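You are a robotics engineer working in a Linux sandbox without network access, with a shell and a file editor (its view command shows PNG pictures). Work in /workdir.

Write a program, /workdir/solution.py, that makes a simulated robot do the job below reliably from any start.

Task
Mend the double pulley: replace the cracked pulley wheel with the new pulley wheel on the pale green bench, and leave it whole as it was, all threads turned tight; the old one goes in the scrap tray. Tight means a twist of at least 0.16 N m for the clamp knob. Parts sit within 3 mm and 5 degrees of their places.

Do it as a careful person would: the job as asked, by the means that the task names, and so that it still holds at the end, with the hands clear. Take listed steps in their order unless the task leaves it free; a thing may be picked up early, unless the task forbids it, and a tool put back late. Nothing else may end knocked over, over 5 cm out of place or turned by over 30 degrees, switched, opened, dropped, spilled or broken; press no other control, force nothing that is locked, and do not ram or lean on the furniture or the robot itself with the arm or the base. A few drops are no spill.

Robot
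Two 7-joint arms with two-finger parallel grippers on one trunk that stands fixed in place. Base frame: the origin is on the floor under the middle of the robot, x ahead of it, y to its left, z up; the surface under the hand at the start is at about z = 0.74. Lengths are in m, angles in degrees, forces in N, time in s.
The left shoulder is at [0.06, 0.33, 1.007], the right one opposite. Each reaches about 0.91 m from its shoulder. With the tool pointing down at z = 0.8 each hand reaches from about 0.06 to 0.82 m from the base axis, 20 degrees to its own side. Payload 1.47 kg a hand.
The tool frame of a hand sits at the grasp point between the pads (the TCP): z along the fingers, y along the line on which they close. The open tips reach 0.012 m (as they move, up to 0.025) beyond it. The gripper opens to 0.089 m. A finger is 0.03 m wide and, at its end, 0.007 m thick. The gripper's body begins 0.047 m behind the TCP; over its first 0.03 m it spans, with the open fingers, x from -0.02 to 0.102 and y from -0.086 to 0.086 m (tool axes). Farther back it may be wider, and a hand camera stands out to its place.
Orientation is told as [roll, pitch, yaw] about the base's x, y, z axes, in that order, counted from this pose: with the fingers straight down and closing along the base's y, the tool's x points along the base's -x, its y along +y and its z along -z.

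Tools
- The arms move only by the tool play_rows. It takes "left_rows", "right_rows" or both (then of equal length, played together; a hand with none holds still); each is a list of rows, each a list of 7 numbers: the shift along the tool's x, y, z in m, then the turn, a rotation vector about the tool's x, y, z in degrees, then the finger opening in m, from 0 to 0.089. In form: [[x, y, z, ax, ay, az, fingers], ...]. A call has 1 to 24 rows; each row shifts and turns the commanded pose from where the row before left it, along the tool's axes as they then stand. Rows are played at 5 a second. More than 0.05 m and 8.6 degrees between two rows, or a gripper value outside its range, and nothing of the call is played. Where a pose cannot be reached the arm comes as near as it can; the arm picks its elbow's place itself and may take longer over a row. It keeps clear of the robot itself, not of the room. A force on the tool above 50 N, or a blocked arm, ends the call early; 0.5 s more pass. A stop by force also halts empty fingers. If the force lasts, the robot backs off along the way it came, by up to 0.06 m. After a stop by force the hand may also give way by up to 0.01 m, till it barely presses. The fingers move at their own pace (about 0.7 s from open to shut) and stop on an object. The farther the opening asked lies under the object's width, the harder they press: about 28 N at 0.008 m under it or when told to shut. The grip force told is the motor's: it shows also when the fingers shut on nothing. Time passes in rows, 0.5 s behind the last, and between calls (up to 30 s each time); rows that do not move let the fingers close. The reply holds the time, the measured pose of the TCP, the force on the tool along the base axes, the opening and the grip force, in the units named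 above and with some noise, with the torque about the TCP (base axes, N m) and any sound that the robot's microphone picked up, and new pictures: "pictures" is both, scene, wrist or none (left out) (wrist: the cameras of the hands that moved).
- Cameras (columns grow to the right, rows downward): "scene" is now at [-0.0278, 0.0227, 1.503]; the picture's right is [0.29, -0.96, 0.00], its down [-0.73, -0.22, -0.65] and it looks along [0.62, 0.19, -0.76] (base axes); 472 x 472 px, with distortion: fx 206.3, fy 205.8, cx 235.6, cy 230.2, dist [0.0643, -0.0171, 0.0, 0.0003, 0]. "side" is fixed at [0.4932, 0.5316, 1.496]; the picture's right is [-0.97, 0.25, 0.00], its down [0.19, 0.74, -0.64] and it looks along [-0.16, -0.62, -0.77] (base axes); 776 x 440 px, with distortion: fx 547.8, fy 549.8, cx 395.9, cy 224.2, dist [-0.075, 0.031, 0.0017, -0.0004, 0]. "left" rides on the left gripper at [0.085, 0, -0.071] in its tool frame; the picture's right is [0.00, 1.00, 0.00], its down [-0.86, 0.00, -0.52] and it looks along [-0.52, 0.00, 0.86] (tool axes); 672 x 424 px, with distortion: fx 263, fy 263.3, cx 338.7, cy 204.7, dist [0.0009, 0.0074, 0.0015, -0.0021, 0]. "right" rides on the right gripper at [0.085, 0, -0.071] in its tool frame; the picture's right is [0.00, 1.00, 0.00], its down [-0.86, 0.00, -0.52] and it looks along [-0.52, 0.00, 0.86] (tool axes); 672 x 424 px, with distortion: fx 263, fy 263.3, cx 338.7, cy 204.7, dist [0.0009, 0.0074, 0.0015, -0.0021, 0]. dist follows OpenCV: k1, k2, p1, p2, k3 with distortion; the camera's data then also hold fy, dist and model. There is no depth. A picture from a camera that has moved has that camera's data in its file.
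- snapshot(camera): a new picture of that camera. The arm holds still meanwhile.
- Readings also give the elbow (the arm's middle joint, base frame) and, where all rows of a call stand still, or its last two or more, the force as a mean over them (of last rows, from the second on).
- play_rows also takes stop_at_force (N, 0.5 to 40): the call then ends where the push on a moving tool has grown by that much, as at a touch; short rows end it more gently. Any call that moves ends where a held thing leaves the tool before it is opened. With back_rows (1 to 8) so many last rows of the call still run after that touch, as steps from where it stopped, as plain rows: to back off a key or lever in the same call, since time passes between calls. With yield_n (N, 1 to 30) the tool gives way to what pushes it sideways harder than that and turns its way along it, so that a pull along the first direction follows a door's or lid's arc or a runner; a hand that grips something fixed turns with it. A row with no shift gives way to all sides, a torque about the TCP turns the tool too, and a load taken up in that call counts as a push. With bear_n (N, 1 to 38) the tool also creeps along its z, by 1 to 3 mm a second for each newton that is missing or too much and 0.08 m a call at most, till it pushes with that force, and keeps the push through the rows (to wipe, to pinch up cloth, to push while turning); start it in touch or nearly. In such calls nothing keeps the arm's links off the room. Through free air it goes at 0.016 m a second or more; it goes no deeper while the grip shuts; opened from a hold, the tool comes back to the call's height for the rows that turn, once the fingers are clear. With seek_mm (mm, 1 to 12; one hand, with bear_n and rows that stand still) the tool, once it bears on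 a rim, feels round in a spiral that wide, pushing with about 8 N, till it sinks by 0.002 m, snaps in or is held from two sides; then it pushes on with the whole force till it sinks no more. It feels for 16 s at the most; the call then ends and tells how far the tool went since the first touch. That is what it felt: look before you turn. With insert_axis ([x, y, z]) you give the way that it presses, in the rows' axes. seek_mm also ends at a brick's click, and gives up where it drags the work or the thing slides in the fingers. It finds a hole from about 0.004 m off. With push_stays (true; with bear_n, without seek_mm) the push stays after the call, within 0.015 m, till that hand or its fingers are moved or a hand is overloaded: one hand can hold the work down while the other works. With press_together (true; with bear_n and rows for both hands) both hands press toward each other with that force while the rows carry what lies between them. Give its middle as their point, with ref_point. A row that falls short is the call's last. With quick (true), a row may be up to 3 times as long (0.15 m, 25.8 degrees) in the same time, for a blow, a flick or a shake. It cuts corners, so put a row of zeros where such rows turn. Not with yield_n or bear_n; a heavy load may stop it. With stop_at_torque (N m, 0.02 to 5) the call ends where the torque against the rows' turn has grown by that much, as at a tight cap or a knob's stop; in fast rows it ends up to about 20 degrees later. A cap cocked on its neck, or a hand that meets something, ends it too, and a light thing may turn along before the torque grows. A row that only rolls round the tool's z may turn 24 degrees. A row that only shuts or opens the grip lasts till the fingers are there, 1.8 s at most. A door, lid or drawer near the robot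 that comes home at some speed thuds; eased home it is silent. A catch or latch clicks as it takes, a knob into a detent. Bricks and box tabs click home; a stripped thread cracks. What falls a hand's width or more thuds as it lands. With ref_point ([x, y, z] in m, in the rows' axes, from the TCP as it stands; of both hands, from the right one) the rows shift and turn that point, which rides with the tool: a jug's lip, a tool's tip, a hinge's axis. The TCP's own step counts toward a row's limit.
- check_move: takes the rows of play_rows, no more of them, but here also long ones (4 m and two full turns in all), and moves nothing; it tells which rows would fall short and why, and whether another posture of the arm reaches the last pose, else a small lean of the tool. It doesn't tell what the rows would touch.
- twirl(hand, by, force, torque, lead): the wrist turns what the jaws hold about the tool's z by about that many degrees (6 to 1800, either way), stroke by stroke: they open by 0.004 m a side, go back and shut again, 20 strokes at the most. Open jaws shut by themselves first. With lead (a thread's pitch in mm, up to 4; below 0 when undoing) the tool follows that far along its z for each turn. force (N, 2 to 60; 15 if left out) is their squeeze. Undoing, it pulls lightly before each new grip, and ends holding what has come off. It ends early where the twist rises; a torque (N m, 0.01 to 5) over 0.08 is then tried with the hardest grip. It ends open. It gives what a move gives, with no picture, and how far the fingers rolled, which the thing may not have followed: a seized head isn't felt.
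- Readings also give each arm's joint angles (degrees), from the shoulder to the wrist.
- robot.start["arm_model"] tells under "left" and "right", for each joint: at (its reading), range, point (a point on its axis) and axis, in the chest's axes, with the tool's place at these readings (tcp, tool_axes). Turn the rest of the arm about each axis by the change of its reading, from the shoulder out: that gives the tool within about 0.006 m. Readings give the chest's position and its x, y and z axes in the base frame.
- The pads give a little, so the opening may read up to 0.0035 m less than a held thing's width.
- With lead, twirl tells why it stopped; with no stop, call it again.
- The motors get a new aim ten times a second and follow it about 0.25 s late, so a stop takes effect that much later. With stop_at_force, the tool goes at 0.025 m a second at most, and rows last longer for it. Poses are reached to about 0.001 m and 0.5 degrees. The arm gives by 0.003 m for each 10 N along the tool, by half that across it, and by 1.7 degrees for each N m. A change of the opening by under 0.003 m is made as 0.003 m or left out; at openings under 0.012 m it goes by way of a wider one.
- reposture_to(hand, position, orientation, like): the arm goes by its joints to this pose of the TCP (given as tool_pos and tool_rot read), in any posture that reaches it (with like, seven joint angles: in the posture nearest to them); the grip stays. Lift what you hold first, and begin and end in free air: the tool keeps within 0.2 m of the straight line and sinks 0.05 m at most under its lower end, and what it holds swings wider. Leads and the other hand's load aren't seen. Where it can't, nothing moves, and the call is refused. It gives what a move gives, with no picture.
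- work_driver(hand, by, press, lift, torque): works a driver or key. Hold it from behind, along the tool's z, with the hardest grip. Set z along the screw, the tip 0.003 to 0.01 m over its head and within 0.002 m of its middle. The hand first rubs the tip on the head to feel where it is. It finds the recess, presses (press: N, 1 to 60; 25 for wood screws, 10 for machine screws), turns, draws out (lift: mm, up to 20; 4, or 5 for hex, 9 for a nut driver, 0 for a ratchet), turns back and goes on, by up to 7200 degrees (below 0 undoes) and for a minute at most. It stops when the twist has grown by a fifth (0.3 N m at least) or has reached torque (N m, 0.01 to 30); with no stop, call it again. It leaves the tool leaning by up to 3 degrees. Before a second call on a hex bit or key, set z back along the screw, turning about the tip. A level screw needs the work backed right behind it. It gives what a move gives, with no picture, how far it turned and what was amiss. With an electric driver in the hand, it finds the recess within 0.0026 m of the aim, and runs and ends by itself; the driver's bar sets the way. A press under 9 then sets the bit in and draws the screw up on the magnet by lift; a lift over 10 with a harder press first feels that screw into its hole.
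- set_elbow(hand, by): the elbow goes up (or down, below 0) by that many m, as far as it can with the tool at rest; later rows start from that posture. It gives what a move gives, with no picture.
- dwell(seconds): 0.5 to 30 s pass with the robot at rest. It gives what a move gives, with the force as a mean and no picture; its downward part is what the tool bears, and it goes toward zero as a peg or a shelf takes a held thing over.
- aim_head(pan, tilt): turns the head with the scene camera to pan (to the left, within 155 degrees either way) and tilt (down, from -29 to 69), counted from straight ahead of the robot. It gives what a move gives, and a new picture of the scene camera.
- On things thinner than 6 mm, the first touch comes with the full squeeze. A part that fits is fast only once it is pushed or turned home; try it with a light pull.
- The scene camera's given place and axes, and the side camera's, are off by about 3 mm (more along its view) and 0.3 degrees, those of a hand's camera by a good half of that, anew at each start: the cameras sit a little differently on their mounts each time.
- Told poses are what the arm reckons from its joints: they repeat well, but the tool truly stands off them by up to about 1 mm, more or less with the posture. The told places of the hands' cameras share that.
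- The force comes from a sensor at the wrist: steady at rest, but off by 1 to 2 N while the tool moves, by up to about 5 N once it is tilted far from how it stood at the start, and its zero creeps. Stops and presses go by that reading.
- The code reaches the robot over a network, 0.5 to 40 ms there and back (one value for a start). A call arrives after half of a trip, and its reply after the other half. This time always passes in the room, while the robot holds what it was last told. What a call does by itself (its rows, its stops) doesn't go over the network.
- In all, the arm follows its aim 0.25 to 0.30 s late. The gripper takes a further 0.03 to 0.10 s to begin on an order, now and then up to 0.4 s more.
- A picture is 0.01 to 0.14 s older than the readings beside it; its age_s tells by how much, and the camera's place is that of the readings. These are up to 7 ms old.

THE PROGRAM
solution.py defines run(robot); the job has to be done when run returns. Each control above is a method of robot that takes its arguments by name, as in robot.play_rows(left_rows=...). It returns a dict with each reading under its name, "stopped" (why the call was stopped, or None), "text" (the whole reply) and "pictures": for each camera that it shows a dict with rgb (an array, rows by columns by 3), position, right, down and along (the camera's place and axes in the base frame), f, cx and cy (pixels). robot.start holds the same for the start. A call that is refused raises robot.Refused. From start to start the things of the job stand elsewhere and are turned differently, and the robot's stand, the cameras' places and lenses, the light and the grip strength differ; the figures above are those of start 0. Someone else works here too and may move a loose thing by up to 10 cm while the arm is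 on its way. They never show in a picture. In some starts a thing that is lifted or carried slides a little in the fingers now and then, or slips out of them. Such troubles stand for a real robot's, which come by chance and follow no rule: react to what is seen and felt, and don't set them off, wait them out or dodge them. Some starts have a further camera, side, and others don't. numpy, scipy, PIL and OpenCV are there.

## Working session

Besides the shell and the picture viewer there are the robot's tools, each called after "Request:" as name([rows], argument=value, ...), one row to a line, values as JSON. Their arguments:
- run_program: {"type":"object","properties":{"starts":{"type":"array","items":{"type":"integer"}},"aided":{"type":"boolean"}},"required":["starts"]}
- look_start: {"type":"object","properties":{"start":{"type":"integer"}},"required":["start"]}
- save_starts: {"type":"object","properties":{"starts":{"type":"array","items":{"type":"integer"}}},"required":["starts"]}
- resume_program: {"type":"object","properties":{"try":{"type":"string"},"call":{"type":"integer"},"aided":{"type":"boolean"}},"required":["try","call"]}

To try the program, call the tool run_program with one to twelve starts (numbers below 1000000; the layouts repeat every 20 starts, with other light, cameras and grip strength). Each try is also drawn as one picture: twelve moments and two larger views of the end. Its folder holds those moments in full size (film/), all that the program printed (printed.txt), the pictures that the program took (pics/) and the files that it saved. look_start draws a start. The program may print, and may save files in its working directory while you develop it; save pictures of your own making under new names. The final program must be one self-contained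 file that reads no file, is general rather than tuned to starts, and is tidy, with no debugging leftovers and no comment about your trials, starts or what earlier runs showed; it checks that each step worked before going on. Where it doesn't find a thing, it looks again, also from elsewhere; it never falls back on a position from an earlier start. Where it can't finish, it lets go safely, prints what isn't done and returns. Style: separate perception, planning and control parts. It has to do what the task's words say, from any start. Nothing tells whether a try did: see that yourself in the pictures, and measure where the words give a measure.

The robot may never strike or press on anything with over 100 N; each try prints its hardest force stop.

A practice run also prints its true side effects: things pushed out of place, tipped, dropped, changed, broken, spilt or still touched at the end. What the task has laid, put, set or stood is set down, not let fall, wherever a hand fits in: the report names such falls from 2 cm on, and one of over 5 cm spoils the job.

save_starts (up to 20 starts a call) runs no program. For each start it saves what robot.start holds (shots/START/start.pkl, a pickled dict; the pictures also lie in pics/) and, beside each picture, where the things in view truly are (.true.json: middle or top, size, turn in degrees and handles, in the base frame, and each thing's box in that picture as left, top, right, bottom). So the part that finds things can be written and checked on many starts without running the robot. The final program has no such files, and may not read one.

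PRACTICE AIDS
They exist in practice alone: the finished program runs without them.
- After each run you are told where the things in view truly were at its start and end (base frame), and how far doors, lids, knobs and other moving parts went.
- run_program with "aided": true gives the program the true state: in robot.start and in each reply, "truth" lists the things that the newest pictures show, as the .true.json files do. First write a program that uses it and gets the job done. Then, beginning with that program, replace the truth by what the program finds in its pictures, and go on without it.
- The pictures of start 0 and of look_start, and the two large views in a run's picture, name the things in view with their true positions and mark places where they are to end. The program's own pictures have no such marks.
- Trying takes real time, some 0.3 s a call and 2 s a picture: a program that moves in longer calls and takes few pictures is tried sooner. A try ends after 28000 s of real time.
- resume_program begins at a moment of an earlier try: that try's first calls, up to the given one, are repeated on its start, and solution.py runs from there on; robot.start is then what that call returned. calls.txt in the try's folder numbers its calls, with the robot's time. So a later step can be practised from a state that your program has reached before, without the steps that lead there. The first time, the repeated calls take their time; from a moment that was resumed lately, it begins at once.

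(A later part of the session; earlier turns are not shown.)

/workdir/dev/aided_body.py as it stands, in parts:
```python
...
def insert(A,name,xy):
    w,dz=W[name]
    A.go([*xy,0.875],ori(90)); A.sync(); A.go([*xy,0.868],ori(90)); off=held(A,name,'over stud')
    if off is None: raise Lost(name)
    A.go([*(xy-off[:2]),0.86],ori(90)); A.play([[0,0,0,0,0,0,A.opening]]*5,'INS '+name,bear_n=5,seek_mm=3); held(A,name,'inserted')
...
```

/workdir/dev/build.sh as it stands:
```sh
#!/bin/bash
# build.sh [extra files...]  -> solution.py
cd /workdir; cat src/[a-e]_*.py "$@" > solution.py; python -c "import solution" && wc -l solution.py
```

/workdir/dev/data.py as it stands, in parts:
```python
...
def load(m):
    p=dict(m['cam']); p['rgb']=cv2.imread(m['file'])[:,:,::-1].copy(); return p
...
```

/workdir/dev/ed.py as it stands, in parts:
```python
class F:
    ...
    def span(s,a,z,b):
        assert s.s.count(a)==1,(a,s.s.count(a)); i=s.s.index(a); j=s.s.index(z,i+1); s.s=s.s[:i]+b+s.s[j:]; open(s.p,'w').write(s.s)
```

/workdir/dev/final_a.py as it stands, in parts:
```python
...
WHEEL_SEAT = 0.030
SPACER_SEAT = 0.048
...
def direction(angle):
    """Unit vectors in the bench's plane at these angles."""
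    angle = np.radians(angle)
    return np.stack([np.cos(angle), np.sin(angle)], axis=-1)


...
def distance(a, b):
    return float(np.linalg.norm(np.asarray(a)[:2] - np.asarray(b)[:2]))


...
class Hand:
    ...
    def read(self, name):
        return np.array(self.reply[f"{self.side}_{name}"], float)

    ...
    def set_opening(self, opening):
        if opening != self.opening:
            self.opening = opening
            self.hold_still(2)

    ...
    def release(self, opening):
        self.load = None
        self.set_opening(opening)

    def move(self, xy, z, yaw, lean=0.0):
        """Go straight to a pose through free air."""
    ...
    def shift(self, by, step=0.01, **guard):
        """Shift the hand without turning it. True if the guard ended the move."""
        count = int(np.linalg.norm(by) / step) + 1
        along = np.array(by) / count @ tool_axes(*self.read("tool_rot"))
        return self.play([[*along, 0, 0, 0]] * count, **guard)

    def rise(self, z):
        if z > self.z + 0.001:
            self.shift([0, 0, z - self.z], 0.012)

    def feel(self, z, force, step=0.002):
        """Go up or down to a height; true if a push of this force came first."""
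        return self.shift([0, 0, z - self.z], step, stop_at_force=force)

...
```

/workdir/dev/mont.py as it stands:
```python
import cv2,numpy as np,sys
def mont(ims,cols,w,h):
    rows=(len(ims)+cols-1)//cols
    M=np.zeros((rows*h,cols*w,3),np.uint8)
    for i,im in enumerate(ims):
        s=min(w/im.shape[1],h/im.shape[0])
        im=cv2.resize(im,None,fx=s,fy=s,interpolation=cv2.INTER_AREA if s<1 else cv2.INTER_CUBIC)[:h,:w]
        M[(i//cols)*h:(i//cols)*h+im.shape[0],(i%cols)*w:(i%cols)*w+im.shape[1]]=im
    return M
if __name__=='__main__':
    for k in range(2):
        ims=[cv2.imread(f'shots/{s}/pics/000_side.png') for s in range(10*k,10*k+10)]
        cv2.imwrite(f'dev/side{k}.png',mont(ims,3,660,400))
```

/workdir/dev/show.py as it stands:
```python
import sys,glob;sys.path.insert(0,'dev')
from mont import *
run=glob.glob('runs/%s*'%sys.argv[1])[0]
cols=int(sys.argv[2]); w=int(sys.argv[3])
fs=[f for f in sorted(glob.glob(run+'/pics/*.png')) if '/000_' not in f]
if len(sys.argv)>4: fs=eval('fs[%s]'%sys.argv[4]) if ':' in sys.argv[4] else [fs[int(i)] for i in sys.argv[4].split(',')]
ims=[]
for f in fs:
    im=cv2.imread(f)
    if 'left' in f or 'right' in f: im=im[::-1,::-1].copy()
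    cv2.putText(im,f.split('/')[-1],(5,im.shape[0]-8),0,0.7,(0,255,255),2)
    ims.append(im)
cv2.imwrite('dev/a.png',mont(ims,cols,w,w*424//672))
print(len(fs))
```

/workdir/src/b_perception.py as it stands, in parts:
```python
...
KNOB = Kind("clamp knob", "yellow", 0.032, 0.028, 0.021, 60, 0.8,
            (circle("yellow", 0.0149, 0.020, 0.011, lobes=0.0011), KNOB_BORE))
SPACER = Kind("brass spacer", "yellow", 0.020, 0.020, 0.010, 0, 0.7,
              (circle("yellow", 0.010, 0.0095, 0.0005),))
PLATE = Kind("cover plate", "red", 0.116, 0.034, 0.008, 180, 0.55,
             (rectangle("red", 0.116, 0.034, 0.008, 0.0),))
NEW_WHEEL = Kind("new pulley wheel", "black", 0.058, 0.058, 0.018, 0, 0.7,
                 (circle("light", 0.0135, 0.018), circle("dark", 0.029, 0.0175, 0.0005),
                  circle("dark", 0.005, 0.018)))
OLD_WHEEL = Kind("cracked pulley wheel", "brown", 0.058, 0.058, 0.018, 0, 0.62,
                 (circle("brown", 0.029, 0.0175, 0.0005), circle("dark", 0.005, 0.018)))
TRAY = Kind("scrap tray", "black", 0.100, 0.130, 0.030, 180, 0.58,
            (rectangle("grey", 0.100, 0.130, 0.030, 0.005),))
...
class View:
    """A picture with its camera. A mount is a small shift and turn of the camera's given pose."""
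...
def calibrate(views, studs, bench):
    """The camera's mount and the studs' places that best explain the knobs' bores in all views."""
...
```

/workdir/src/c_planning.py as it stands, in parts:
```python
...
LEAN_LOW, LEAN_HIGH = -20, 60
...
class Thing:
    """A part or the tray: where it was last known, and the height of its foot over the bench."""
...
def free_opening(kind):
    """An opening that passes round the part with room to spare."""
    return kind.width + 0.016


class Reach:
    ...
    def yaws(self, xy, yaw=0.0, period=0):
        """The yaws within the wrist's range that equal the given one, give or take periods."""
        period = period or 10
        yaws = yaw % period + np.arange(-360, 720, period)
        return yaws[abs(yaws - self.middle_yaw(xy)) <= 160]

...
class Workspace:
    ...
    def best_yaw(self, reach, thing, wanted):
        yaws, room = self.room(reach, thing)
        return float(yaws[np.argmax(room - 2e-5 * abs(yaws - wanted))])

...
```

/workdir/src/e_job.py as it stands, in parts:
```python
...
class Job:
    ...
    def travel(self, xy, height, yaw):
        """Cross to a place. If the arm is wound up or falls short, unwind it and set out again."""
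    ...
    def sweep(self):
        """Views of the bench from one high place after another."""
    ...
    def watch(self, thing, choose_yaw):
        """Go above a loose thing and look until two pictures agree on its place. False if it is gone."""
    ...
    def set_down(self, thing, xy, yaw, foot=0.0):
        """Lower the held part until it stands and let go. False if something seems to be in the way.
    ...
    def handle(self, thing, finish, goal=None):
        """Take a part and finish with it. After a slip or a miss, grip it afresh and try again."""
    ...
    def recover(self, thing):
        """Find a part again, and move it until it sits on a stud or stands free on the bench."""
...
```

Request:
run_program(starts=[56,58], aided=true)

```text
start 56: the program ran to its end; ended at 1282 s after 735 calls; force stops 0; side effects: none; picture: runs/031_start56/film.png
truly, at the start (base frame, m): cover plate middle [0.57, 0.03, 0.802], turned -90.0 degrees; pulley wheel middle [0.57, 0.07, 0.779], turned -90.0 degrees; pulley wheel middle [0.491, 0.203, 0.749], turned 174.0 degrees; clamp knob middle [0.57, 0.07, 0.817], turned -90.0 degrees; clamp knob middle [0.57, -0.01, 0.817], turned -90.0 degrees; cracked pulley wheel middle [0.57, -0.01, 0.779], turned -90.0 degrees; scrap tray top [0.52, -0.197, 0.744], turned -76.0 degrees; scrap tray middle [0.52, -0.197, 0.755], turned -76.0 degrees; ribbed roller middle [0.452, -0.325, 0.768], turned -90.0 degrees; ribbed roller middle [0.53, -0.325, 0.768], turned -90.0 degrees; knobbly roller middle [0.452, -0.395, 0.768], turned -90.0 degrees; smooth roller middle [0.608, -0.325, 0.768], turned -90.0 degrees; knobbly roller middle [0.53, -0.395, 0.768], turned -90.0 degrees; ribbed roller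 middle [0.608, -0.395, 0.768], turned -90.0 degrees; ribbed roller middle [0.452, -0.465, 0.768], turned -90.0 degrees; knobbly roller middle [0.53, -0.465, 0.768], turned -90.0 degrees
truly, at the end (base frame, m): cover plate middle [0.57, 0.03, 0.802], turned -90.0 degrees; pulley wheel middle [0.57, 0.07, 0.779], turned -90.0 degrees; pulley wheel middle [0.57, -0.009, 0.779], turned -16.0 degrees; clamp knob middle [0.57, 0.07, 0.817], turned 100.0 degrees; clamp knob middle [0.57, -0.01, 0.817], turned 40.0 degrees; cracked pulley wheel middle [0.52, -0.199, 0.753], turned -75.0 degrees; scrap tray top [0.52, -0.197, 0.744], turned -76.0 degrees; knobbly roller middle [0.452, -0.395, 0.768], turned -90.0 degrees; ribbed roller middle [0.452, -0.465, 0.768], turned -90.0 degrees; ribbed roller middle [0.452, -0.325, 0.768], turned -90.0 degrees; knobbly roller middle [0.53, -0.395, 0.768], turned -90.0 degrees; knobbly roller middle [0.53, -0.465, 0.768], turned -90.0 degrees; ribbed roller middle [0.53, -0.325, 0.768], turned -90.0 degrees; keeper rail middle [0.37, -0.63, 0.747], turned -92.0 degrees; keeper rail middle [0.422, -0.63, 0.747], turned -88.0 degrees; ribbed roller middle [0.608, -0.395, 0.768], turned -90.0 degrees
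truly, parts that move: light switch rocker turns from -7 (shut) to 7 (open) degrees: 7 at the start, 7 to 7 on the way, 7 at the end
                                                                                                                                                                                                                                                                                                                                                                                                                                                                                                                                                                                                                                                                                                                                                                                                                                                                                                                                                                                                                                                                                                                                                                                                                                                                                                                                                                                                                                                                                                                                                                                                                                                                                                                                                                                                                                                                                                                                                                                                                                                                                                                                                                                                                                                                                                                                                          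                                                                                                                                                                                                                                        .

start 58: the program ran to its end; ended at 1298 s after 739 calls; force stops 0; side effects: none; picture: runs/031_start58/film.png
truly, at the start (base frame, m): cover plate middle [0.47, 0.08, 0.802], turned -90.0 degrees; pulley wheel middle [0.47, 0.12, 0.779], turned -90.0 degrees; pulley wheel middle [0.475, 0.262, 0.749], turned 130.0 degrees; clamp knob middle [0.47, 0.12, 0.817], turned -90.0 degrees; clamp knob middle [0.47, 0.04, 0.817], turned -90.0 degrees; cracked pulley wheel middle [0.47, 0.04, 0.779], turned -90.0 degrees; scrap tray top [0.349, -0.113, 0.744], turned -81.0 degrees; ribbed roller middle [0.43, -0.275, 0.768], turned -90.0 degrees; smooth roller middle [0.508, -0.275, 0.768], turned -90.0 degrees; scrap tray middle [0.349, -0.113, 0.755], turned -81.0 degrees; ribbed roller middle [0.352, -0.275, 0.768], turned -90.0 degrees; knobbly roller middle [0.43, -0.345, 0.768], turned -90.0 degrees; ribbed roller middle [0.508, -0.345, 0.768], turned -90.0 degrees; knobbly roller middle [0.352, -0.345, 0.768], turned -90.0 degrees; knobbly roller middle [0.43, -0.415, 0.768], turned -90.0 degrees; knobbly roller middle [0.508, -0.415, 0.768], turned -90.0 degrees
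truly, at the end (base frame, m): cover plate middle [0.47, 0.081, 0.802], turned -90.0 degrees; pulley wheel middle [0.47, 0.12, 0.779], turned -92.0 degrees; pulley wheel middle [0.47, 0.041, 0.779], turned -54.0 degrees; clamp knob middle [0.47, 0.12, 0.817], turned 100.0 degrees; clamp knob middle [0.47, 0.04, 0.817], turned 99.0 degrees; cracked pulley wheel middle [0.348, -0.112, 0.753], turned -81.0 degrees; scrap tray top [0.349, -0.113, 0.744], turned -81.0 degrees; ribbed roller middle [0.352, -0.415, 0.768], turned -90.0 degrees; knobbly roller middle [0.352, -0.345, 0.768], turned -90.0 degrees; knobbly roller middle [0.43, -0.415, 0.768], turned -90.0 degrees; knobbly roller middle [0.43, -0.345, 0.768], turned -90.0 degrees; ribbed roller middle [0.352, -0.275, 0.768], turned -90.0 degrees; ribbed roller middle [0.43, -0.275, 0.768], turned -90.0 degrees; knobbly roller middle [0.508, -0.415, 0.768], turned -90.0 degrees; ribbed roller middle [0.508, -0.345, 0.768], turned -90.0 degrees; keeper rail middle [0.322, -0.58, 0.747], turned -88.0 degrees
truly, parts that move: light switch rocker turns from -7 (shut) to 7 (open) degrees: 7 at the start, 7 to 7 on the way, 7 at the end
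                                                                                                                                                                                                                                                                                                                                                                                                                                                                                                                                                                                                                                                                                                                                                                                                                                                                                                                                                                                                                                                                                                                                                                                                                                                                                                                                                                                                                                                                                                                                                                                                                                                                                                                                                                                                                                                                                                                                                                                                                                                                                                                                                                                                                                                                                                                                                                                                                                                                                                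                                                                                                  .
```

```bash
cd /workdir && grep -hE '^(Stopped|The pulley|Traceback)' runs/031_*/printed.txt; grep -c FORCED runs/031_*/printed.txt; dev/build.sh; awk 'length>110' solution.py; grep -nE 'truth|open\(|pickle|imwrite|_Spy|FORCED|SHALLOW' solution.py; grep -n 'print(' solution.py | cut -c1-130; md5sum solution.py; cp solution.py dev/final_b.py
```

```text
The pulley is mended.
The pulley is mended.
runs/031_start56/printed.txt:7
runs/031_start58/printed.txt:8
1403 solution.py
1125:                print(f"The {thing.kind.name} slipped out of the fingers.")
1286:                print(f"A clamp knob bears {twist:.2f} N m, {1000 * abs(proud):.1f} mm from its seat.")
1397:        print("The pulley is mended.")
1399:        print(f"Stopped: {trouble}. Not done: {'; '.join(name for name, _ in steps)}.")
1403:        print(f"The hand could not be taken clear: {trouble}")
1e1bfa1db42183fa3a99fffe437455b3  solution.py
```

Request:
run_program(starts=[80,81,82,83,84,85,86,87,88,89])

```text
start 80: the program ran to its end; ended at 842 s after 395 calls; force stops 0; side effects: none; picture: runs/032_start80/film.png
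truly, at the start (base frame, m): cover plate middle [0.47, 0.08, 0.802], turned -90.0 degrees; pulley wheel middle [0.47, 0.12, 0.779], turned -90.0 degrees; pulley wheel middle [0.312, 0.143, 0.749], turned -2.0 degrees; clamp knob middle [0.47, 0.12, 0.817], turned -90.0 degrees; clamp knob middle [0.47, 0.04, 0.817], turned -90.0 degrees; cracked pulley wheel middle [0.47, 0.04, 0.779], turned -90.0 degrees; scrap tray top [0.371, -0.108, 0.744], turned -93.0 degrees; scrap tray middle [0.371, -0.108, 0.755], turned -93.0 degrees; ribbed roller middle [0.43, -0.275, 0.768], turned -90.0 degrees; smooth roller middle [0.508, -0.275, 0.768], turned -90.0 degrees; leaflet middle [0.657, 0.036, 0.873], turned -94.0 degrees; ribbed roller middle [0.352, -0.275, 0.768], turned -90.0 degrees; knobbly roller middle [0.43, -0.345, 0.768], turned -90.0 degrees; ribbed roller middle [0.508, -0.345, 0.768], turned -90.0 degrees; knobbly roller middle [0.352, -0.345, 0.768], turned -90.0 degrees; knobbly roller middle [0.43, -0.415, 0.768], turned -90.0 degrees
truly, at the end (base frame, m): cover plate middle [0.373, 0.044, 0.744], turned -90.0 degrees; pulley wheel middle [0.47, 0.12, 0.779], turned -90.0 degrees; brass spacer middle [0.47, 0.12, 0.793], turned -90.0 degrees; pulley wheel middle [0.312, 0.143, 0.749], turned -2.0 degrees; brass spacer middle [0.481, 0.245, 0.749], turned -160.0 degrees; clamp knob middle [0.501, -0.094, 0.75], turned 150.0 degrees; clamp knob middle [0.373, 0.218, 0.75], turned 90.0 degrees; cracked pulley wheel middle [0.47, 0.04, 0.779], turned -90.0 degrees; scrap tray top [0.371, -0.108, 0.744], turned -93.0 degrees; ribbed roller middle [0.352, -0.415, 0.768], turned -90.0 degrees; knobbly roller middle [0.352, -0.345, 0.768], turned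 -90.0 degrees; knobbly roller middle [0.43, -0.415, 0.768], turned -90.0 degrees; knobbly roller middle [0.43, -0.345, 0.768], turned -90.0 degrees; ribbed roller middle [0.352, -0.275, 0.768], turned -90.0 degrees; ribbed roller middle [0.43, -0.275, 0.768], turned -90.0 degrees; knobbly roller middle [0.508, -0.415, 0.768], turned -90.0 degrees
The brass spacer slipped out of the fingers.
Stopped: the fallen brass spacer could not be stood on the bench. Not done: take off the knobs, the plate and the spacer; lay the cracked wheel in the tray; fit the new wheel; put back the spacer and the plate; screw both knobs tight.

start 81: the program ran to its end; ended at 823 s after 505 calls; force stops 0; side effects: none; picture: runs/032_start81/film.png
truly, at the start (base frame, m): cover plate middle [0.57, 0.13, 0.802], turned -90.0 degrees; pulley wheel middle [0.57, 0.17, 0.779], turned -90.0 degrees; pulley wheel middle [0.495, 0.296, 0.749], turned -116.0 degrees; clamp knob middle [0.57, 0.17, 0.817], turned -90.0 degrees; clamp knob middle [0.57, 0.09, 0.817], turned -90.0 degrees; cracked pulley wheel middle [0.57, 0.09, 0.779], turned -90.0 degrees; scrap tray top [0.557, -0.079, 0.744], turned -106.0 degrees; ribbed roller middle [0.452, -0.225, 0.768], turned -90.0 degrees; scrap tray middle [0.557, -0.079, 0.755], turned -106.0 degrees; ribbed roller middle [0.53, -0.225, 0.768], turned -90.0 degrees; knobbly roller middle [0.452, -0.295, 0.768], turned -90.0 degrees; knobbly roller middle [0.53, -0.295, 0.768], turned -90.0 degrees; smooth roller middle [0.608, -0.225, 0.768], turned -90.0 degrees; ribbed roller middle [0.452, -0.365, 0.768], turned -90.0 degrees
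truly, at the end (base frame, m): cover plate middle [0.57, 0.13, 0.802], turned -90.0 degrees; pulley wheel middle [0.57, 0.17, 0.779], turned -90.0 degrees; pulley wheel middle [0.57, 0.09, 0.779], turned -116.0 degrees; clamp knob middle [0.57, 0.17, 0.817], turned 101.0 degrees; clamp knob middle [0.57, 0.09, 0.817], turned 38.0 degrees; cracked pulley wheel middle [0.557, -0.079, 0.753], turned -106.0 degrees; scrap tray top [0.557, -0.079, 0.744], turned -106.0 degrees; ribbed roller middle [0.452, -0.365, 0.768], turned -90.0 degrees; keeper rail middle [0.37, -0.53, 0.747], turned -92.0 degrees; knobbly roller middle [0.452, -0.295, 0.768], turned -90.0 degrees; keeper rail middle [0.422, -0.53, 0.747], turned -88.0 degrees; knobbly roller middle [0.53, -0.365, 0.768], turned -90.0 degrees; ribbed roller middle [0.452, -0.225, 0.768], turned -90.0 degrees; knobbly roller middle [0.53, -0.295, 0.768], turned -90.0 degrees; roller frame middle [0.565, -0.53, 0.766], turned -90.0 degrees; ribbed roller middle [0.53, -0.225, 0.768], turned -90.0 degrees
truly, parts that move: light switch rocker turns from -7 (shut) to 7 (open) degrees: 7 at the start, 7 to 7 on the way, 7 at the end
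A clamp knob bears 0.23 N m, 0.2 mm from its seat.
A clamp knob bears 0.24 N m, 0.1 mm from its seat.
The pulley is mended.

start 82: the program ran to its end; ended at 829 s after 504 calls; force stops 0; side effects: none; picture: runs/032_start82/film.png
truly, at the start (base frame, m): cover plate middle [0.57, 0.08, 0.802], turned -90.0 degrees; pulley wheel middle [0.57, 0.12, 0.779], turned -90.0 degrees; pulley wheel middle [0.727, 0.301, 0.749], turned 54.0 degrees; clamp knob middle [0.57, 0.12, 0.817], turned -90.0 degrees; clamp knob middle [0.57, 0.04, 0.817], turned -90.0 degrees; cracked pulley wheel middle [0.57, 0.04, 0.779], turned -90.0 degrees; scrap tray top [0.515, -0.141, 0.744], turned -68.0 degrees; scrap tray middle [0.515, -0.141, 0.755], turned -68.0 degrees; ribbed roller middle [0.452, -0.275, 0.768], turned -90.0 degrees; ribbed roller middle [0.53, -0.275, 0.768], turned -90.0 degrees; knobbly roller middle [0.452, -0.345, 0.768], turned -90.0 degrees; knobbly roller middle [0.53, -0.345, 0.768], turned -90.0 degrees; smooth roller middle [0.608, -0.275, 0.768], turned -90.0 degrees; leaflet middle [0.746, 0.015, 0.873], turned -86.0 degrees
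truly, at the end (base frame, m): cover plate middle [0.57, 0.08, 0.802], turned -89.0 degrees; pulley wheel middle [0.57, 0.12, 0.779], turned -90.0 degrees; pulley wheel middle [0.57, 0.04, 0.779], turned -116.0 degrees; clamp knob middle [0.57, 0.12, 0.817], turned 162.0 degrees; clamp knob middle [0.57, 0.04, 0.817], turned 99.0 degrees; cracked pulley wheel middle [0.514, -0.142, 0.753], turned -74.0 degrees; scrap tray top [0.515, -0.141, 0.744], turned -68.0 degrees; ribbed roller middle [0.452, -0.415, 0.768], turned -90.0 degrees; knobbly roller middle [0.452, -0.345, 0.768], turned -90.0 degrees; ribbed roller middle [0.452, -0.275, 0.768], turned -90.0 degrees; knobbly roller middle [0.53, -0.415, 0.768], turned -90.0 degrees; keeper rail middle [0.37, -0.58, 0.747], turned -92.0 degrees; knobbly roller middle [0.53, -0.345, 0.768], turned -90.0 degrees; keeper rail middle [0.422, -0.58, 0.747], turned -88.0 degrees; ribbed roller middle [0.53, -0.275, 0.768], turned -90.0 degrees; knobbly roller middle [0.608, -0.415, 0.768], turned -90.0 degrees
truly, parts that move: light switch rocker turns from -7 (shut) to 7 (open) degrees: 7 at the start, 7 to 7 on the way, 7 at the end; door lever turns from 0 (shut) to 40 (open) degrees: -0 at the start, -0 to -0 on the way, -0 at the end
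A clamp knob bears 0.24 N m, 0.4 mm from its seat.
A clamp knob bears 0.23 N m, 0.4 mm from its seat.
The pulley is mended.

start 83: the program ran to its end; ended at 832 s after 520 calls; force stops 0; side effects: none; picture: runs/032_start83/film.png
truly, at the start (base frame, m): cover plate middle [0.52, 0.08, 0.802], turned -90.0 degrees; pulley wheel middle [0.52, 0.12, 0.779], turned -90.0 degrees; pulley wheel middle [0.457, 0.269, 0.749], turned -55.0 degrees; clamp knob middle [0.52, 0.12, 0.817], turned -90.0 degrees; clamp knob middle [0.52, 0.04, 0.817], turned -90.0 degrees; cracked pulley wheel middle [0.52, 0.04, 0.779], turned -90.0 degrees; scrap tray top [0.486, -0.154, 0.744], turned -86.0 degrees; ribbed roller middle [0.402, -0.275, 0.768], turned -90.0 degrees; ribbed roller middle [0.48, -0.275, 0.768], turned -90.0 degrees; scrap tray middle [0.486, -0.154, 0.755], turned -86.0 degrees; knobbly roller middle [0.402, -0.345, 0.768], turned -90.0 degrees; smooth roller middle [0.558, -0.275, 0.768], turned -90.0 degrees; knobbly roller middle [0.48, -0.345, 0.768], turned -90.0 degrees; ribbed roller middle [0.558, -0.345, 0.768], turned -90.0 degrees; ribbed roller middle [0.402, -0.415, 0.768], turned -90.0 degrees; knobbly roller middle [0.48, -0.415, 0.768], turned -90.0 degrees
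truly, at the end (base frame, m): cover plate middle [0.52, 0.081, 0.802], turned -90.0 degrees; pulley wheel middle [0.52, 0.12, 0.779], turned -90.0 degrees; pulley wheel middle [0.52, 0.041, 0.779], turned -54.0 degrees; clamp knob middle [0.52, 0.12, 0.817], turned 161.0 degrees; clamp knob middle [0.52, 0.04, 0.817], turned 98.0 degrees; cracked pulley wheel middle [0.486, -0.155, 0.753], turned -87.0 degrees; scrap tray top [0.486, -0.154, 0.744], turned -86.0 degrees; ribbed roller middle [0.402, -0.415, 0.768], turned -90.0 degrees; knobbly roller middle [0.402, -0.345, 0.768], turned -90.0 degrees; knobbly roller middle [0.48, -0.415, 0.768], turned -90.0 degrees; ribbed roller middle [0.402, -0.275, 0.768], turned -90.0 degrees; knobbly roller middle [0.48, -0.345, 0.768], turned -90.0 degrees; keeper rail middle [0.32, -0.58, 0.747], turned -92.0 degrees; keeper rail middle [0.372, -0.58, 0.747], turned -88.0 degrees; ribbed roller middle [0.48, -0.275, 0.768], turned -90.0 degrees; knobbly roller middle [0.558, -0.415, 0.768], turned -90.0 degrees
A clamp knob bears 0.26 N m, 0.0 mm from its seat.
A clamp knob bears 0.22 N m, 0.2 mm from its seat.
The pulley is mended.

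start 84: the program ran to its end; ended at 816 s after 486 calls; force stops 0; side effects: none; picture: runs/032_start84/film.png
truly, at the start (base frame, m): cover plate middle [0.52, 0.13, 0.802], turned -90.0 degrees; pulley wheel middle [0.52, 0.17, 0.779], turned -90.0 degrees; pulley wheel middle [0.425, 0.282, 0.749], turned 126.0 degrees; clamp knob middle [0.52, 0.17, 0.817], turned -90.0 degrees; clamp knob middle [0.52, 0.09, 0.817], turned -90.0 degrees; cracked pulley wheel middle [0.52, 0.09, 0.779], turned -90.0 degrees; scrap tray top [0.456, -0.08, 0.744], turned -99.0 degrees; scrap tray middle [0.456, -0.08, 0.755], turned -99.0 degrees; ribbed roller middle [0.48, -0.225, 0.768], turned -90.0 degrees; ribbed roller middle [0.402, -0.225, 0.768], turned -90.0 degrees; smooth roller middle [0.558, -0.225, 0.768], turned -90.0 degrees; leaflet middle [0.688, 0.056, 0.873], turned -94.0 degrees; knobbly roller middle [0.48, -0.295, 0.768], turned -90.0 degrees; knobbly roller middle [0.402, -0.295, 0.768], turned -90.0 degrees; ribbed roller middle [0.558, -0.295, 0.768], turned -90.0 degrees; knobbly roller middle [0.48, -0.365, 0.768], turned -90.0 degrees
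truly, at the end (base frame, m): cover plate middle [0.52, 0.13, 0.802], turned -90.0 degrees; pulley wheel middle [0.52, 0.17, 0.779], turned -90.0 degrees; pulley wheel middle [0.52, 0.091, 0.779], turned 126.0 degrees; clamp knob middle [0.52, 0.17, 0.817], turned 101.0 degrees; clamp knob middle [0.52, 0.09, 0.817], turned 101.0 degrees; cracked pulley wheel middle [0.456, -0.079, 0.753], turned -100.0 degrees; scrap tray top [0.456, -0.08, 0.744], turned -99.0 degrees; ribbed roller middle [0.402, -0.365, 0.768], turned -90.0 degrees; knobbly roller middle [0.402, -0.295, 0.768], turned -90.0 degrees; keeper rail middle [0.32, -0.53, 0.747], turned -92.0 degrees; keeper rail middle [0.372, -0.53, 0.747], turned -88.0 degrees; knobbly roller middle [0.48, -0.365, 0.768], turned -90.0 degrees; knobbly roller middle [0.48, -0.295, 0.768], turned -90.0 degrees; ribbed roller middle [0.402, -0.225, 0.768], turned -90.0 degrees; roller frame middle [0.515, -0.53, 0.766], turned -90.0 degrees; knobbly roller middle [0.558, -0.365, 0.768], turned -90.0 degrees
A clamp knob bears 0.24 N m, 0.0 mm from its seat.
A clamp knob bears 0.22 N m, 0.2 mm from its seat.
The pulley is mended.

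start 85: the program ran to its end; ended at 831 s after 490 calls; force stops 0; side effects: none; picture: runs/032_start85/film.png
truly, at the start (base frame, m): cover plate middle [0.47, 0.08, 0.802], turned -90.0 degrees; pulley wheel middle [0.47, 0.12, 0.779], turned -90.0 degrees; pulley wheel middle [0.366, -0.01, 0.749], turned 79.0 degrees; clamp knob middle [0.47, 0.12, 0.817], turned -90.0 degrees; clamp knob middle [0.47, 0.04, 0.817], turned -90.0 degrees; cracked pulley wheel middle [0.47, 0.04, 0.779], turned -90.0 degrees; scrap tray top [0.443, -0.13, 0.744], turned -77.0 degrees; ribbed roller middle [0.43, -0.275, 0.768], turned -90.0 degrees; scrap tray middle [0.443, -0.13, 0.755], turned -77.0 degrees; smooth roller middle [0.508, -0.275, 0.768], turned -90.0 degrees; ribbed roller middle [0.352, -0.275, 0.768], turned -90.0 degrees; knobbly roller middle [0.43, -0.345, 0.768], turned -90.0 degrees; ribbed roller middle [0.508, -0.345, 0.768], turned -90.0 degrees; knobbly roller middle [0.352, -0.345, 0.768], turned -90.0 degrees; leaflet middle [0.636, 0.023, 0.873], turned -92.0 degrees; knobbly roller middle [0.43, -0.415, 0.768], turned -90.0 degrees
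truly, at the end (base frame, m): cover plate middle [0.47, 0.08, 0.802], turned -90.0 degrees; pulley wheel middle [0.47, 0.12, 0.779], turned -90.0 degrees; pulley wheel middle [0.47, 0.04, 0.779], turned 119.0 degrees; clamp knob middle [0.47, 0.12, 0.817], turned 100.0 degrees; clamp knob middle [0.47, 0.04, 0.817], turned 102.0 degrees; cracked pulley wheel middle [0.444, -0.13, 0.753], turned -77.0 degrees; scrap tray top [0.443, -0.13, 0.744], turned -77.0 degrees; ribbed roller middle [0.352, -0.415, 0.768], turned -90.0 degrees; knobbly roller middle [0.352, -0.345, 0.768], turned -90.0 degrees; knobbly roller middle [0.43, -0.415, 0.768], turned -90.0 degrees; knobbly roller middle [0.43, -0.345, 0.768], turned -90.0 degrees; ribbed roller middle [0.352, -0.275, 0.768], turned -90.0 degrees; ribbed roller middle [0.43, -0.275, 0.768], turned -90.0 degrees; knobbly roller middle [0.508, -0.415, 0.768], turned -90.0 degrees; ribbed roller middle [0.508, -0.345, 0.768], turned -90.0 degrees; keeper rail middle [0.322, -0.58, 0.747], turned -88.0 degrees
A clamp knob bears 0.23 N m, 0.1 mm from its seat.
A clamp knob bears 0.25 N m, 0.1 mm from its seat.
The pulley is mended.

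start 86: the program ran to its end; ended at 800 s after 506 calls; force stops 0; side effects: none; picture: runs/032_start86/film.png
truly, at the start (base frame, m): cover plate middle [0.47, 0.13, 0.802], turned -90.0 degrees; pulley wheel middle [0.47, 0.17, 0.779], turned -90.0 degrees; pulley wheel middle [0.413, 0.309, 0.749], turned -126.0 degrees; clamp knob middle [0.47, 0.17, 0.817], turned -90.0 degrees; clamp knob middle [0.47, 0.09, 0.817], turned -90.0 degrees; cracked pulley wheel middle [0.47, 0.09, 0.779], turned -90.0 degrees; scrap tray top [0.388, -0.079, 0.744], turned -72.0 degrees; scrap tray middle [0.388, -0.079, 0.755], turned -72.0 degrees; ribbed roller middle [0.352, -0.225, 0.768], turned -90.0 degrees; ribbed roller middle [0.43, -0.225, 0.768], turned -90.0 degrees; smooth roller middle [0.508, -0.225, 0.768], turned -90.0 degrees; knobbly roller middle [0.352, -0.295, 0.768], turned -90.0 degrees; knobbly roller middle [0.43, -0.295, 0.768], turned -90.0 degrees; leaflet middle [0.668, 0.042, 0.873], turned -92.0 degrees; ribbed roller middle [0.508, -0.295, 0.768], turned -90.0 degrees; light switch rocker middle [0.783, 0.15, 1.143], turned to 7.0 degrees (shut -7.0, open 7.0)
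truly, at the end (base frame, m): cover plate middle [0.471, 0.131, 0.802], turned -90.0 degrees; pulley wheel middle [0.47, 0.17, 0.779], turned -90.0 degrees; pulley wheel middle [0.47, 0.09, 0.779], turned -126.0 degrees; clamp knob middle [0.47, 0.17, 0.817], turned 98.0 degrees; clamp knob middle [0.47, 0.09, 0.817], turned 161.0 degrees; cracked pulley wheel middle [0.389, -0.078, 0.753], turned -72.0 degrees; scrap tray top [0.388, -0.079, 0.744], turned -72.0 degrees; ribbed roller middle [0.352, -0.365, 0.768], turned -90.0 degrees; knobbly roller middle [0.43, -0.365, 0.768], turned -90.0 degrees; knobbly roller middle [0.352, -0.295, 0.768], turned -90.0 degrees; keeper rail middle [0.322, -0.53, 0.747], turned -88.0 degrees; knobbly roller middle [0.43, -0.295, 0.768], turned -90.0 degrees; keeper rail middle [0.27, -0.53, 0.747], turned -92.0 degrees; knobbly roller middle [0.508, -0.365, 0.768], turned -90.0 degrees; roller frame middle [0.465, -0.53, 0.766], turned -90.0 degrees; ribbed roller middle [0.352, -0.225, 0.768], turned -90.0 degrees
truly, parts that move: light switch rocker turns from -7 (shut) to 7 (open) degrees: 7 at the start, 7 to 7 on the way, 7 at the end
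A clamp knob bears 0.25 N m, 0.3 mm from its seat.
A clamp knob bears 0.24 N m, 0.3 mm from its seat.
The pulley is mended.

start 87: the program ran to its end; ended at 813 s after 499 calls; force stops 0; side effects: none; picture: runs/032_start87/film.png
truly, at the start (base frame, m): cover plate middle [0.52, 0.03, 0.802], turned -90.0 degrees; pulley wheel middle [0.52, 0.07, 0.779], turned -90.0 degrees; pulley wheel middle [0.404, 0.106, 0.749], turned -105.0 degrees; clamp knob middle [0.52, 0.07, 0.817], turned -90.0 degrees; clamp knob middle [0.52, -0.01, 0.817], turned -90.0 degrees; cracked pulley wheel middle [0.52, -0.01, 0.779], turned -90.0 degrees; scrap tray top [0.386, -0.096, 0.744], turned -85.0 degrees; scrap tray middle [0.386, -0.096, 0.755], turned -85.0 degrees; ribbed roller middle [0.402, -0.325, 0.768], turned -90.0 degrees; ribbed roller middle [0.48, -0.325, 0.768], turned -90.0 degrees; knobbly roller middle [0.402, -0.395, 0.768], turned -90.0 degrees; smooth roller middle [0.558, -0.325, 0.768], turned -90.0 degrees; knobbly roller middle [0.48, -0.395, 0.768], turned -90.0 degrees
truly, at the end (base frame, m): cover plate middle [0.52, 0.03, 0.802], turned -90.0 degrees; pulley wheel middle [0.52, 0.07, 0.779], turned -90.0 degrees; pulley wheel middle [0.52, -0.01, 0.779], turned -105.0 degrees; clamp knob middle [0.52, 0.07, 0.817], turned 100.0 degrees; clamp knob middle [0.52, -0.01, 0.817], turned 100.0 degrees; cracked pulley wheel middle [0.385, -0.094, 0.753], turned -85.0 degrees; scrap tray top [0.386, -0.096, 0.744], turned -85.0 degrees; knobbly roller middle [0.402, -0.395, 0.768], turned -90.0 degrees; ribbed roller middle [0.402, -0.465, 0.768], turned -90.0 degrees; ribbed roller middle [0.402, -0.325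, 0.768], turned -90.0 degrees; knobbly roller middle [0.48, -0.395, 0.768], turned -90.0 degrees; knobbly roller middle [0.48, -0.465, 0.768], turned -90.0 degrees; ribbed roller middle [0.48, -0.325, 0.768], turned -90.0 degrees; ribbed roller middle [0.558, -0.395, 0.768], turned -90.0 degrees; knobbly roller middle [0.558, -0.465, 0.768], turned -90.0 degrees; keeper rail middle [0.32, -0.63, 0.747], turned -92.0 degrees
truly, parts that move: light switch rocker turns from -7 (shut) to 7 (open) degrees: 7 at the start, 7 to 7 on the way, 7 at the end
A clamp knob bears 0.24 N m, 0.2 mm from its seat.
A clamp knob bears 0.24 N m, 0.1 mm from its seat.
The pulley is mended.

start 88: the program ran to its end; ended at 840 s after 508 calls; force stops 0; side effects: none; picture: runs/032_start88/film.png
truly, at the start (base frame, m): cover plate middle [0.47, 0.18, 0.802], turned -90.0 degrees; pulley wheel middle [0.47, 0.22, 0.779], turned -90.0 degrees; pulley wheel middle [0.36, 0.235, 0.749], turned -68.0 degrees; clamp knob middle [0.47, 0.22, 0.817], turned -90.0 degrees; clamp knob middle [0.47, 0.14, 0.817], turned -90.0 degrees; cracked pulley wheel middle [0.47, 0.14, 0.779], turned -90.0 degrees; scrap tray top [0.441, -0.02, 0.744], turned -103.0 degrees; scrap tray middle [0.441, -0.02, 0.755], turned -103.0 degrees; ribbed roller middle [0.43, -0.175, 0.768], turned -90.0 degrees; smooth roller middle [0.508, -0.175, 0.768], turned -90.0 degrees; ribbed roller middle [0.352, -0.175, 0.768], turned -90.0 degrees; knobbly roller middle [0.43, -0.245, 0.768], turned -90.0 degrees; ribbed roller middle [0.508, -0.245, 0.768], turned -90.0 degrees; knobbly roller middle [0.352, -0.245, 0.768], turned -90.0 degrees; leaflet middle [0.657, 0.193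, 0.873], turned -87.0 degrees; door lever middle [0.822, 0.612, 1.021], turned to -0.0 degrees (shut 0.0, open 40.0)
truly, at the end (base frame, m): cover plate middle [0.47, 0.18, 0.802], turned -90.0 degrees; pulley wheel middle [0.47, 0.22, 0.779], turned -90.0 degrees; pulley wheel middle [0.47, 0.14, 0.779], turned -69.0 degrees; clamp knob middle [0.47, 0.22, 0.817], turned 100.0 degrees; clamp knob middle [0.47, 0.14, 0.817], turned 99.0 degrees; cracked pulley wheel middle [0.441, -0.019, 0.753], turned -103.0 degrees; scrap tray top [0.441, -0.02, 0.744], turned -103.0 degrees; ribbed roller middle [0.352, -0.315, 0.768], turned -90.0 degrees; keeper rail middle [0.322, -0.48, 0.747], turned -88.0 degrees; keeper rail middle [0.27, -0.48, 0.747], turned -92.0 degrees; knobbly roller middle [0.43, -0.315, 0.768], turned -90.0 degrees; roller frame middle [0.465, -0.48, 0.766], turned -90.0 degrees; knobbly roller middle [0.352, -0.245, 0.768], turned -90.0 degrees; knobbly roller middle [0.43, -0.245, 0.768], turned -90.0 degrees; knobbly roller middle [0.508, -0.315, 0.768], turned -90.0 degrees; roller axle middle [0.42, -0.631, 0.762], turned -90.0 degrees
truly, parts that move: door lever turns from 0 (shut) to 40 (open) degrees: -0 at the start, -0 to -0 on the way, -0 at the end
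A clamp knob bears 0.23 N m, 0.0 mm from its seat.
A clamp knob bears 0.25 N m, 0.0 mm from its seat.
The pulley is mended.

start 89: the program ran to its end; ended at 862 s after 518 calls; force stops 0; side effects: none; picture: runs/032_start89/film.png
truly, at the start (base frame, m): cover plate middle [0.57, 0.08, 0.802], turned -90.0 degrees; pulley wheel middle [0.57, 0.12, 0.779], turned -90.0 degrees; pulley wheel middle [0.587, 0.323, 0.749], turned 83.0 degrees; clamp knob middle [0.57, 0.12, 0.817], turned -90.0 degrees; clamp knob middle [0.57, 0.04, 0.817], turned -90.0 degrees; cracked pulley wheel middle [0.57, 0.04, 0.779], turned -90.0 degrees; scrap tray top [0.405, -0.031, 0.744], turned -102.0 degrees; ribbed roller middle [0.452, -0.275, 0.768], turned -90.0 degrees; ribbed roller middle [0.53, -0.275, 0.768], turned -90.0 degrees; scrap tray middle [0.405, -0.031, 0.755], turned -102.0 degrees; knobbly roller middle [0.452, -0.345, 0.768], turned -90.0 degrees; smooth roller middle [0.608, -0.275, 0.768], turned -90.0 degrees; knobbly roller middle [0.53, -0.345, 0.768], turned -90.0 degrees; ribbed roller middle [0.608, -0.345, 0.768], turned -90.0 degrees; ribbed roller middle [0.452, -0.415, 0.768], turned -90.0 degrees; knobbly roller middle [0.53, -0.415, 0.768], turned -90.0 degrees
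truly, at the end (base frame, m): cover plate middle [0.57, 0.081, 0.802], turned -90.0 degrees; pulley wheel middle [0.57, 0.12, 0.779], turned -90.0 degrees; pulley wheel middle [0.57, 0.041, 0.779], turned 84.0 degrees; clamp knob middle [0.57, 0.12, 0.817], turned 160.0 degrees; clamp knob middle [0.57, 0.04, 0.817], turned 99.0 degrees; cracked pulley wheel middle [0.405, -0.028, 0.753], turned -102.0 degrees; scrap tray top [0.405, -0.031, 0.744], turned -102.0 degrees; ribbed roller middle [0.452, -0.415, 0.768], turned -90.0 degrees; knobbly roller middle [0.452, -0.345, 0.768], turned -90.0 degrees; ribbed roller middle [0.452, -0.275, 0.768], turned -90.0 degrees; keeper rail middle [0.37, -0.58, 0.747], turned -92.0 degrees; knobbly roller middle [0.53, -0.415, 0.768], turned -90.0 degrees; knobbly roller middle [0.53, -0.345, 0.768], turned -90.0 degrees; keeper rail middle [0.422, -0.58, 0.747], turned -88.0 degrees; ribbed roller middle [0.53, -0.275, 0.768], turned -90.0 degrees; knobbly roller middle [0.608, -0.415, 0.768], turned -90.0 degrees
The cover plate slipped out of the fingers.
A clamp knob bears 0.25 N m, 0.1 mm from its seat.
A clamp knob bears 0.22 N m, 0.2 mm from its seat.
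The pulley is mended.
```

```bash
cd /workdir && ls runs/032_start80/pics | grep png | sed 's/_left.png//' | tr '\n' ' '; python dev/show.py 032_start80 4 400 11::4
```

```text
000 000_right.png 000_scene.png 000_side.png 003 007 009 025 028 030 033 036 038 041 043 239 241 243 245 255 258 260 262 277 279 281 283 293 295 298 300 310 312 314 316 335 337 339 341 355 357 359 361 375 377 384 386 404 406 408 410 428 430 433 435 10
```

View /workdir/dev/a.png

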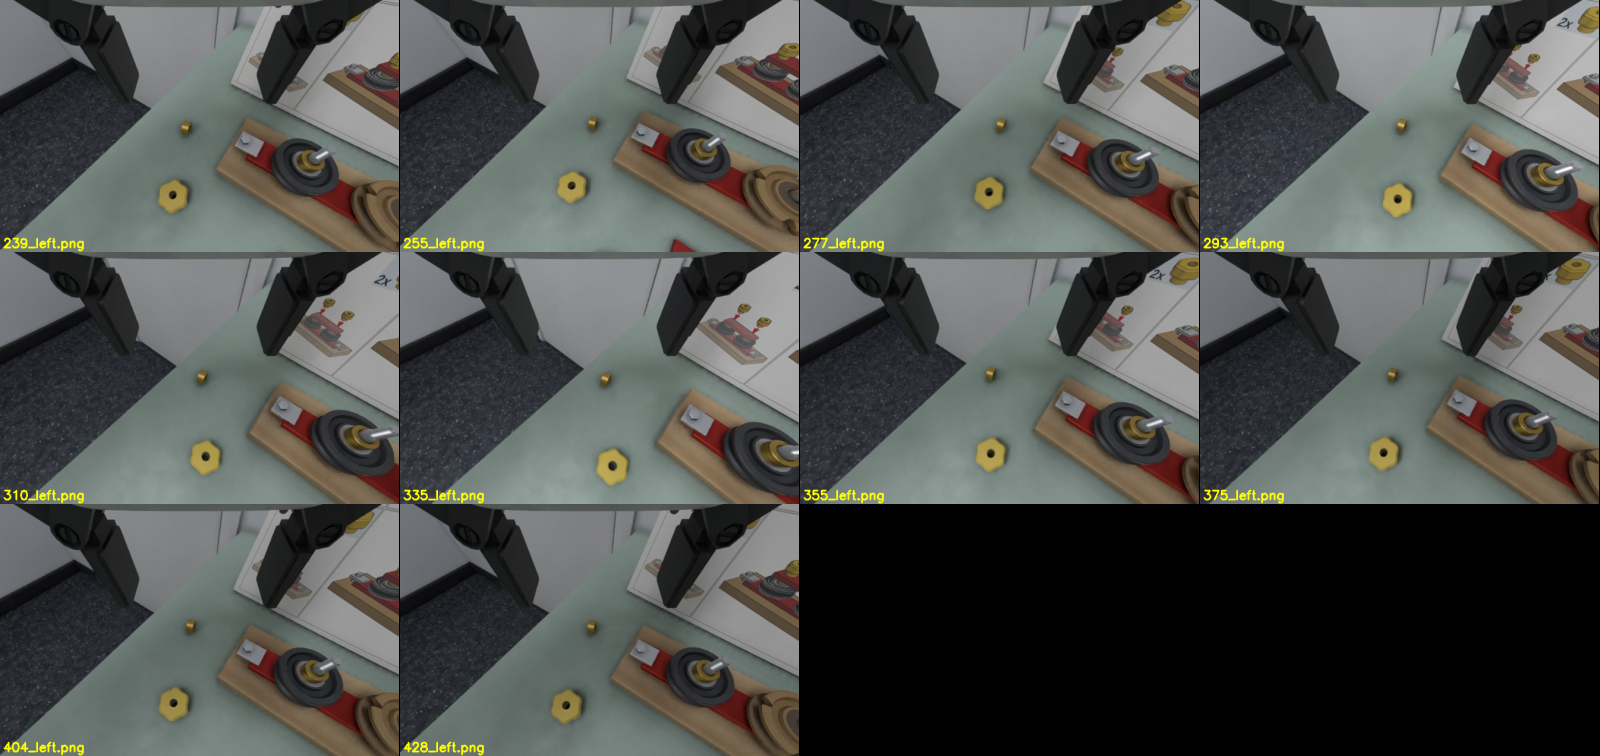

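```bash
cd /workdir && python - <<'E'
import sys; sys.path.insert(0,'dev'); from ed import F
F('c').rep('''"""The best way to take a fallen part. A knob that has to be turned over is taken with a lean."""''','''"""The best way to take a fallen part. A round one that has to be turned is taken with a lean."""''')
F('c').span('''        if kind is KNOB and lie.tilt > 30:''','''        rated = []''','''        if kind is not PLATE and lie.tilt > 30:
            period = 360 if kind is KNOB or lie.tilt < 75 else 180
            back = (0.008 if kind is KNOB else 0.003) * np.sin(np.radians(lie.tilt))
            options += [(lie.centre - back * np.append(direction(yaw), 0), yaw, LEAN_LOW, 0.007)
                        for yaw in (reach.yaws(thing.xy, tilt_to + 180, period) if on_side else yaws)]
''')
F('c').rep('''"""The yaw and lean for laying down a grabbed part: a knob upright, or ready to be turned over."""''','''"""The yaw and lean for laying down a grabbed part: upright, or ready to be turned over."""''')
F('e').rep('if on_edge and kind is not KNOB:','if on_edge and kind is PLATE:')
F('e').rep('''"""Press lightly on a part with shut fingers and draw it along; one that stands on edge falls over."""''','''"""Press lightly on a part with shut fingers and draw it along; a plate on its edge falls over."""''')
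E
python - <<'E'
import json
exec(open('/workdir/dev/final_b.py').read())
V=[]
for n in (25,28,30,33,36,38,41,43):
    d=json.load(open(f'/workdir/runs/032_start80/pics/{n:03d}_left.json')); d['rgb']=cv2.imread(f'/workdir/runs/032_start80/pics/{n:03d}_left.png')[:,:,::-1]; V.append(View(d))
m,s=calibrate(V,np.array([[.47,.04],[.47,.12]]),.7395)
open('/workdir/dev/x6.py','w').write(f'''
_SHOW = ['brass', 'pulle', 'clamp']
def _run(robot):
    robot.start = dict(robot.start, pictures={{}}); job = _job[0] = Job(robot); sp = job.space
    sp.bench = .7395; sp.studs = np.array({s.tolist()}); job.hand.mount = np.array({m.tolist()}); job.worn_stud = sp.studs[0]
    A = np.array
    sp.things = T = [Thing(NEW_WHEEL, A([.312, .143])), Thing(TRAY, A([.371, -.108]), -93), Thing(KNOB, A([.501, -.094]), 30), Thing(KNOB, A([.373, .218]), 30),
        Thing(PLATE, A([.373, .044]), 90), Thing(SPACER, A([.481, .245])), Thing(OLD_WHEEL, sp.studs[0], 0, WHEEL_SEAT, True),
        Thing(NEW_WHEEL, sp.studs[1], 0, WHEEL_SEAT, True), Thing(SPACER, sp.studs[1], 0, SPACER_SEAT, True)]
    list(job.sweep())
    job.recover(T[5]); print('RECOVERED first')
    rng = np.random.default_rng(1)
    for thing in [T[5]] * 5 + [T[0]] * 3 + [T[3]] * 2:
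        hand = job.hand
        try:
            job.watch(thing, lambda: 90.0)
            yaw = sp.best_yaw(hand.reach, thing, 90.0)
            job.travel(thing.xy - 0.004 * direction(yaw), .13, yaw); hand.set_opening(free_opening(thing.kind))
            hand.move(hand.xy, hand.z, yaw, -20); hand.feel(sp.bench + .02, 3, step=.004); hand.shift([0, 0, .0007]); hand.set_opening(0.0); hand.rise(.87)
            spot = A([.46, .27]); yaw = rng.uniform(60, 120); job.travel(spot, .14, yaw); hand.move(spot, hand.z, yaw, 63); hand.feel(sp.bench + .02, 3, step=.004)
            hand.release(free_opening(thing.kind)); hand.rise(.87); hand.move(hand.xy, hand.z, hand.yaw); thing.xy = spot
            print('STOOD', thing.kind.name)
            job.recover(thing); print('RECOVERED', thing.kind.name)
            if distance(thing.xy, spot) < .07 and thing is not T[5] or rng.uniform() < 0: pass
        except Slipped:
            print('slipped'); hand.release(free_opening(thing.kind)); hand.rise(.89); thing.xy = hand.xy; job.recover(thing)
        if distance(thing.xy, [.46, .27]) < .08:
            job.handle(thing, lambda t: job.set_down(t, A([.29, .0] if t is T[5] else [.30, .13] if t is T[0] else [.36, .21]), 90.0))
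    print('ALL DONE')
''')
E
dev/build.sh dev/trace.py dev/x6.py
```

```text
1488 solution.py
```

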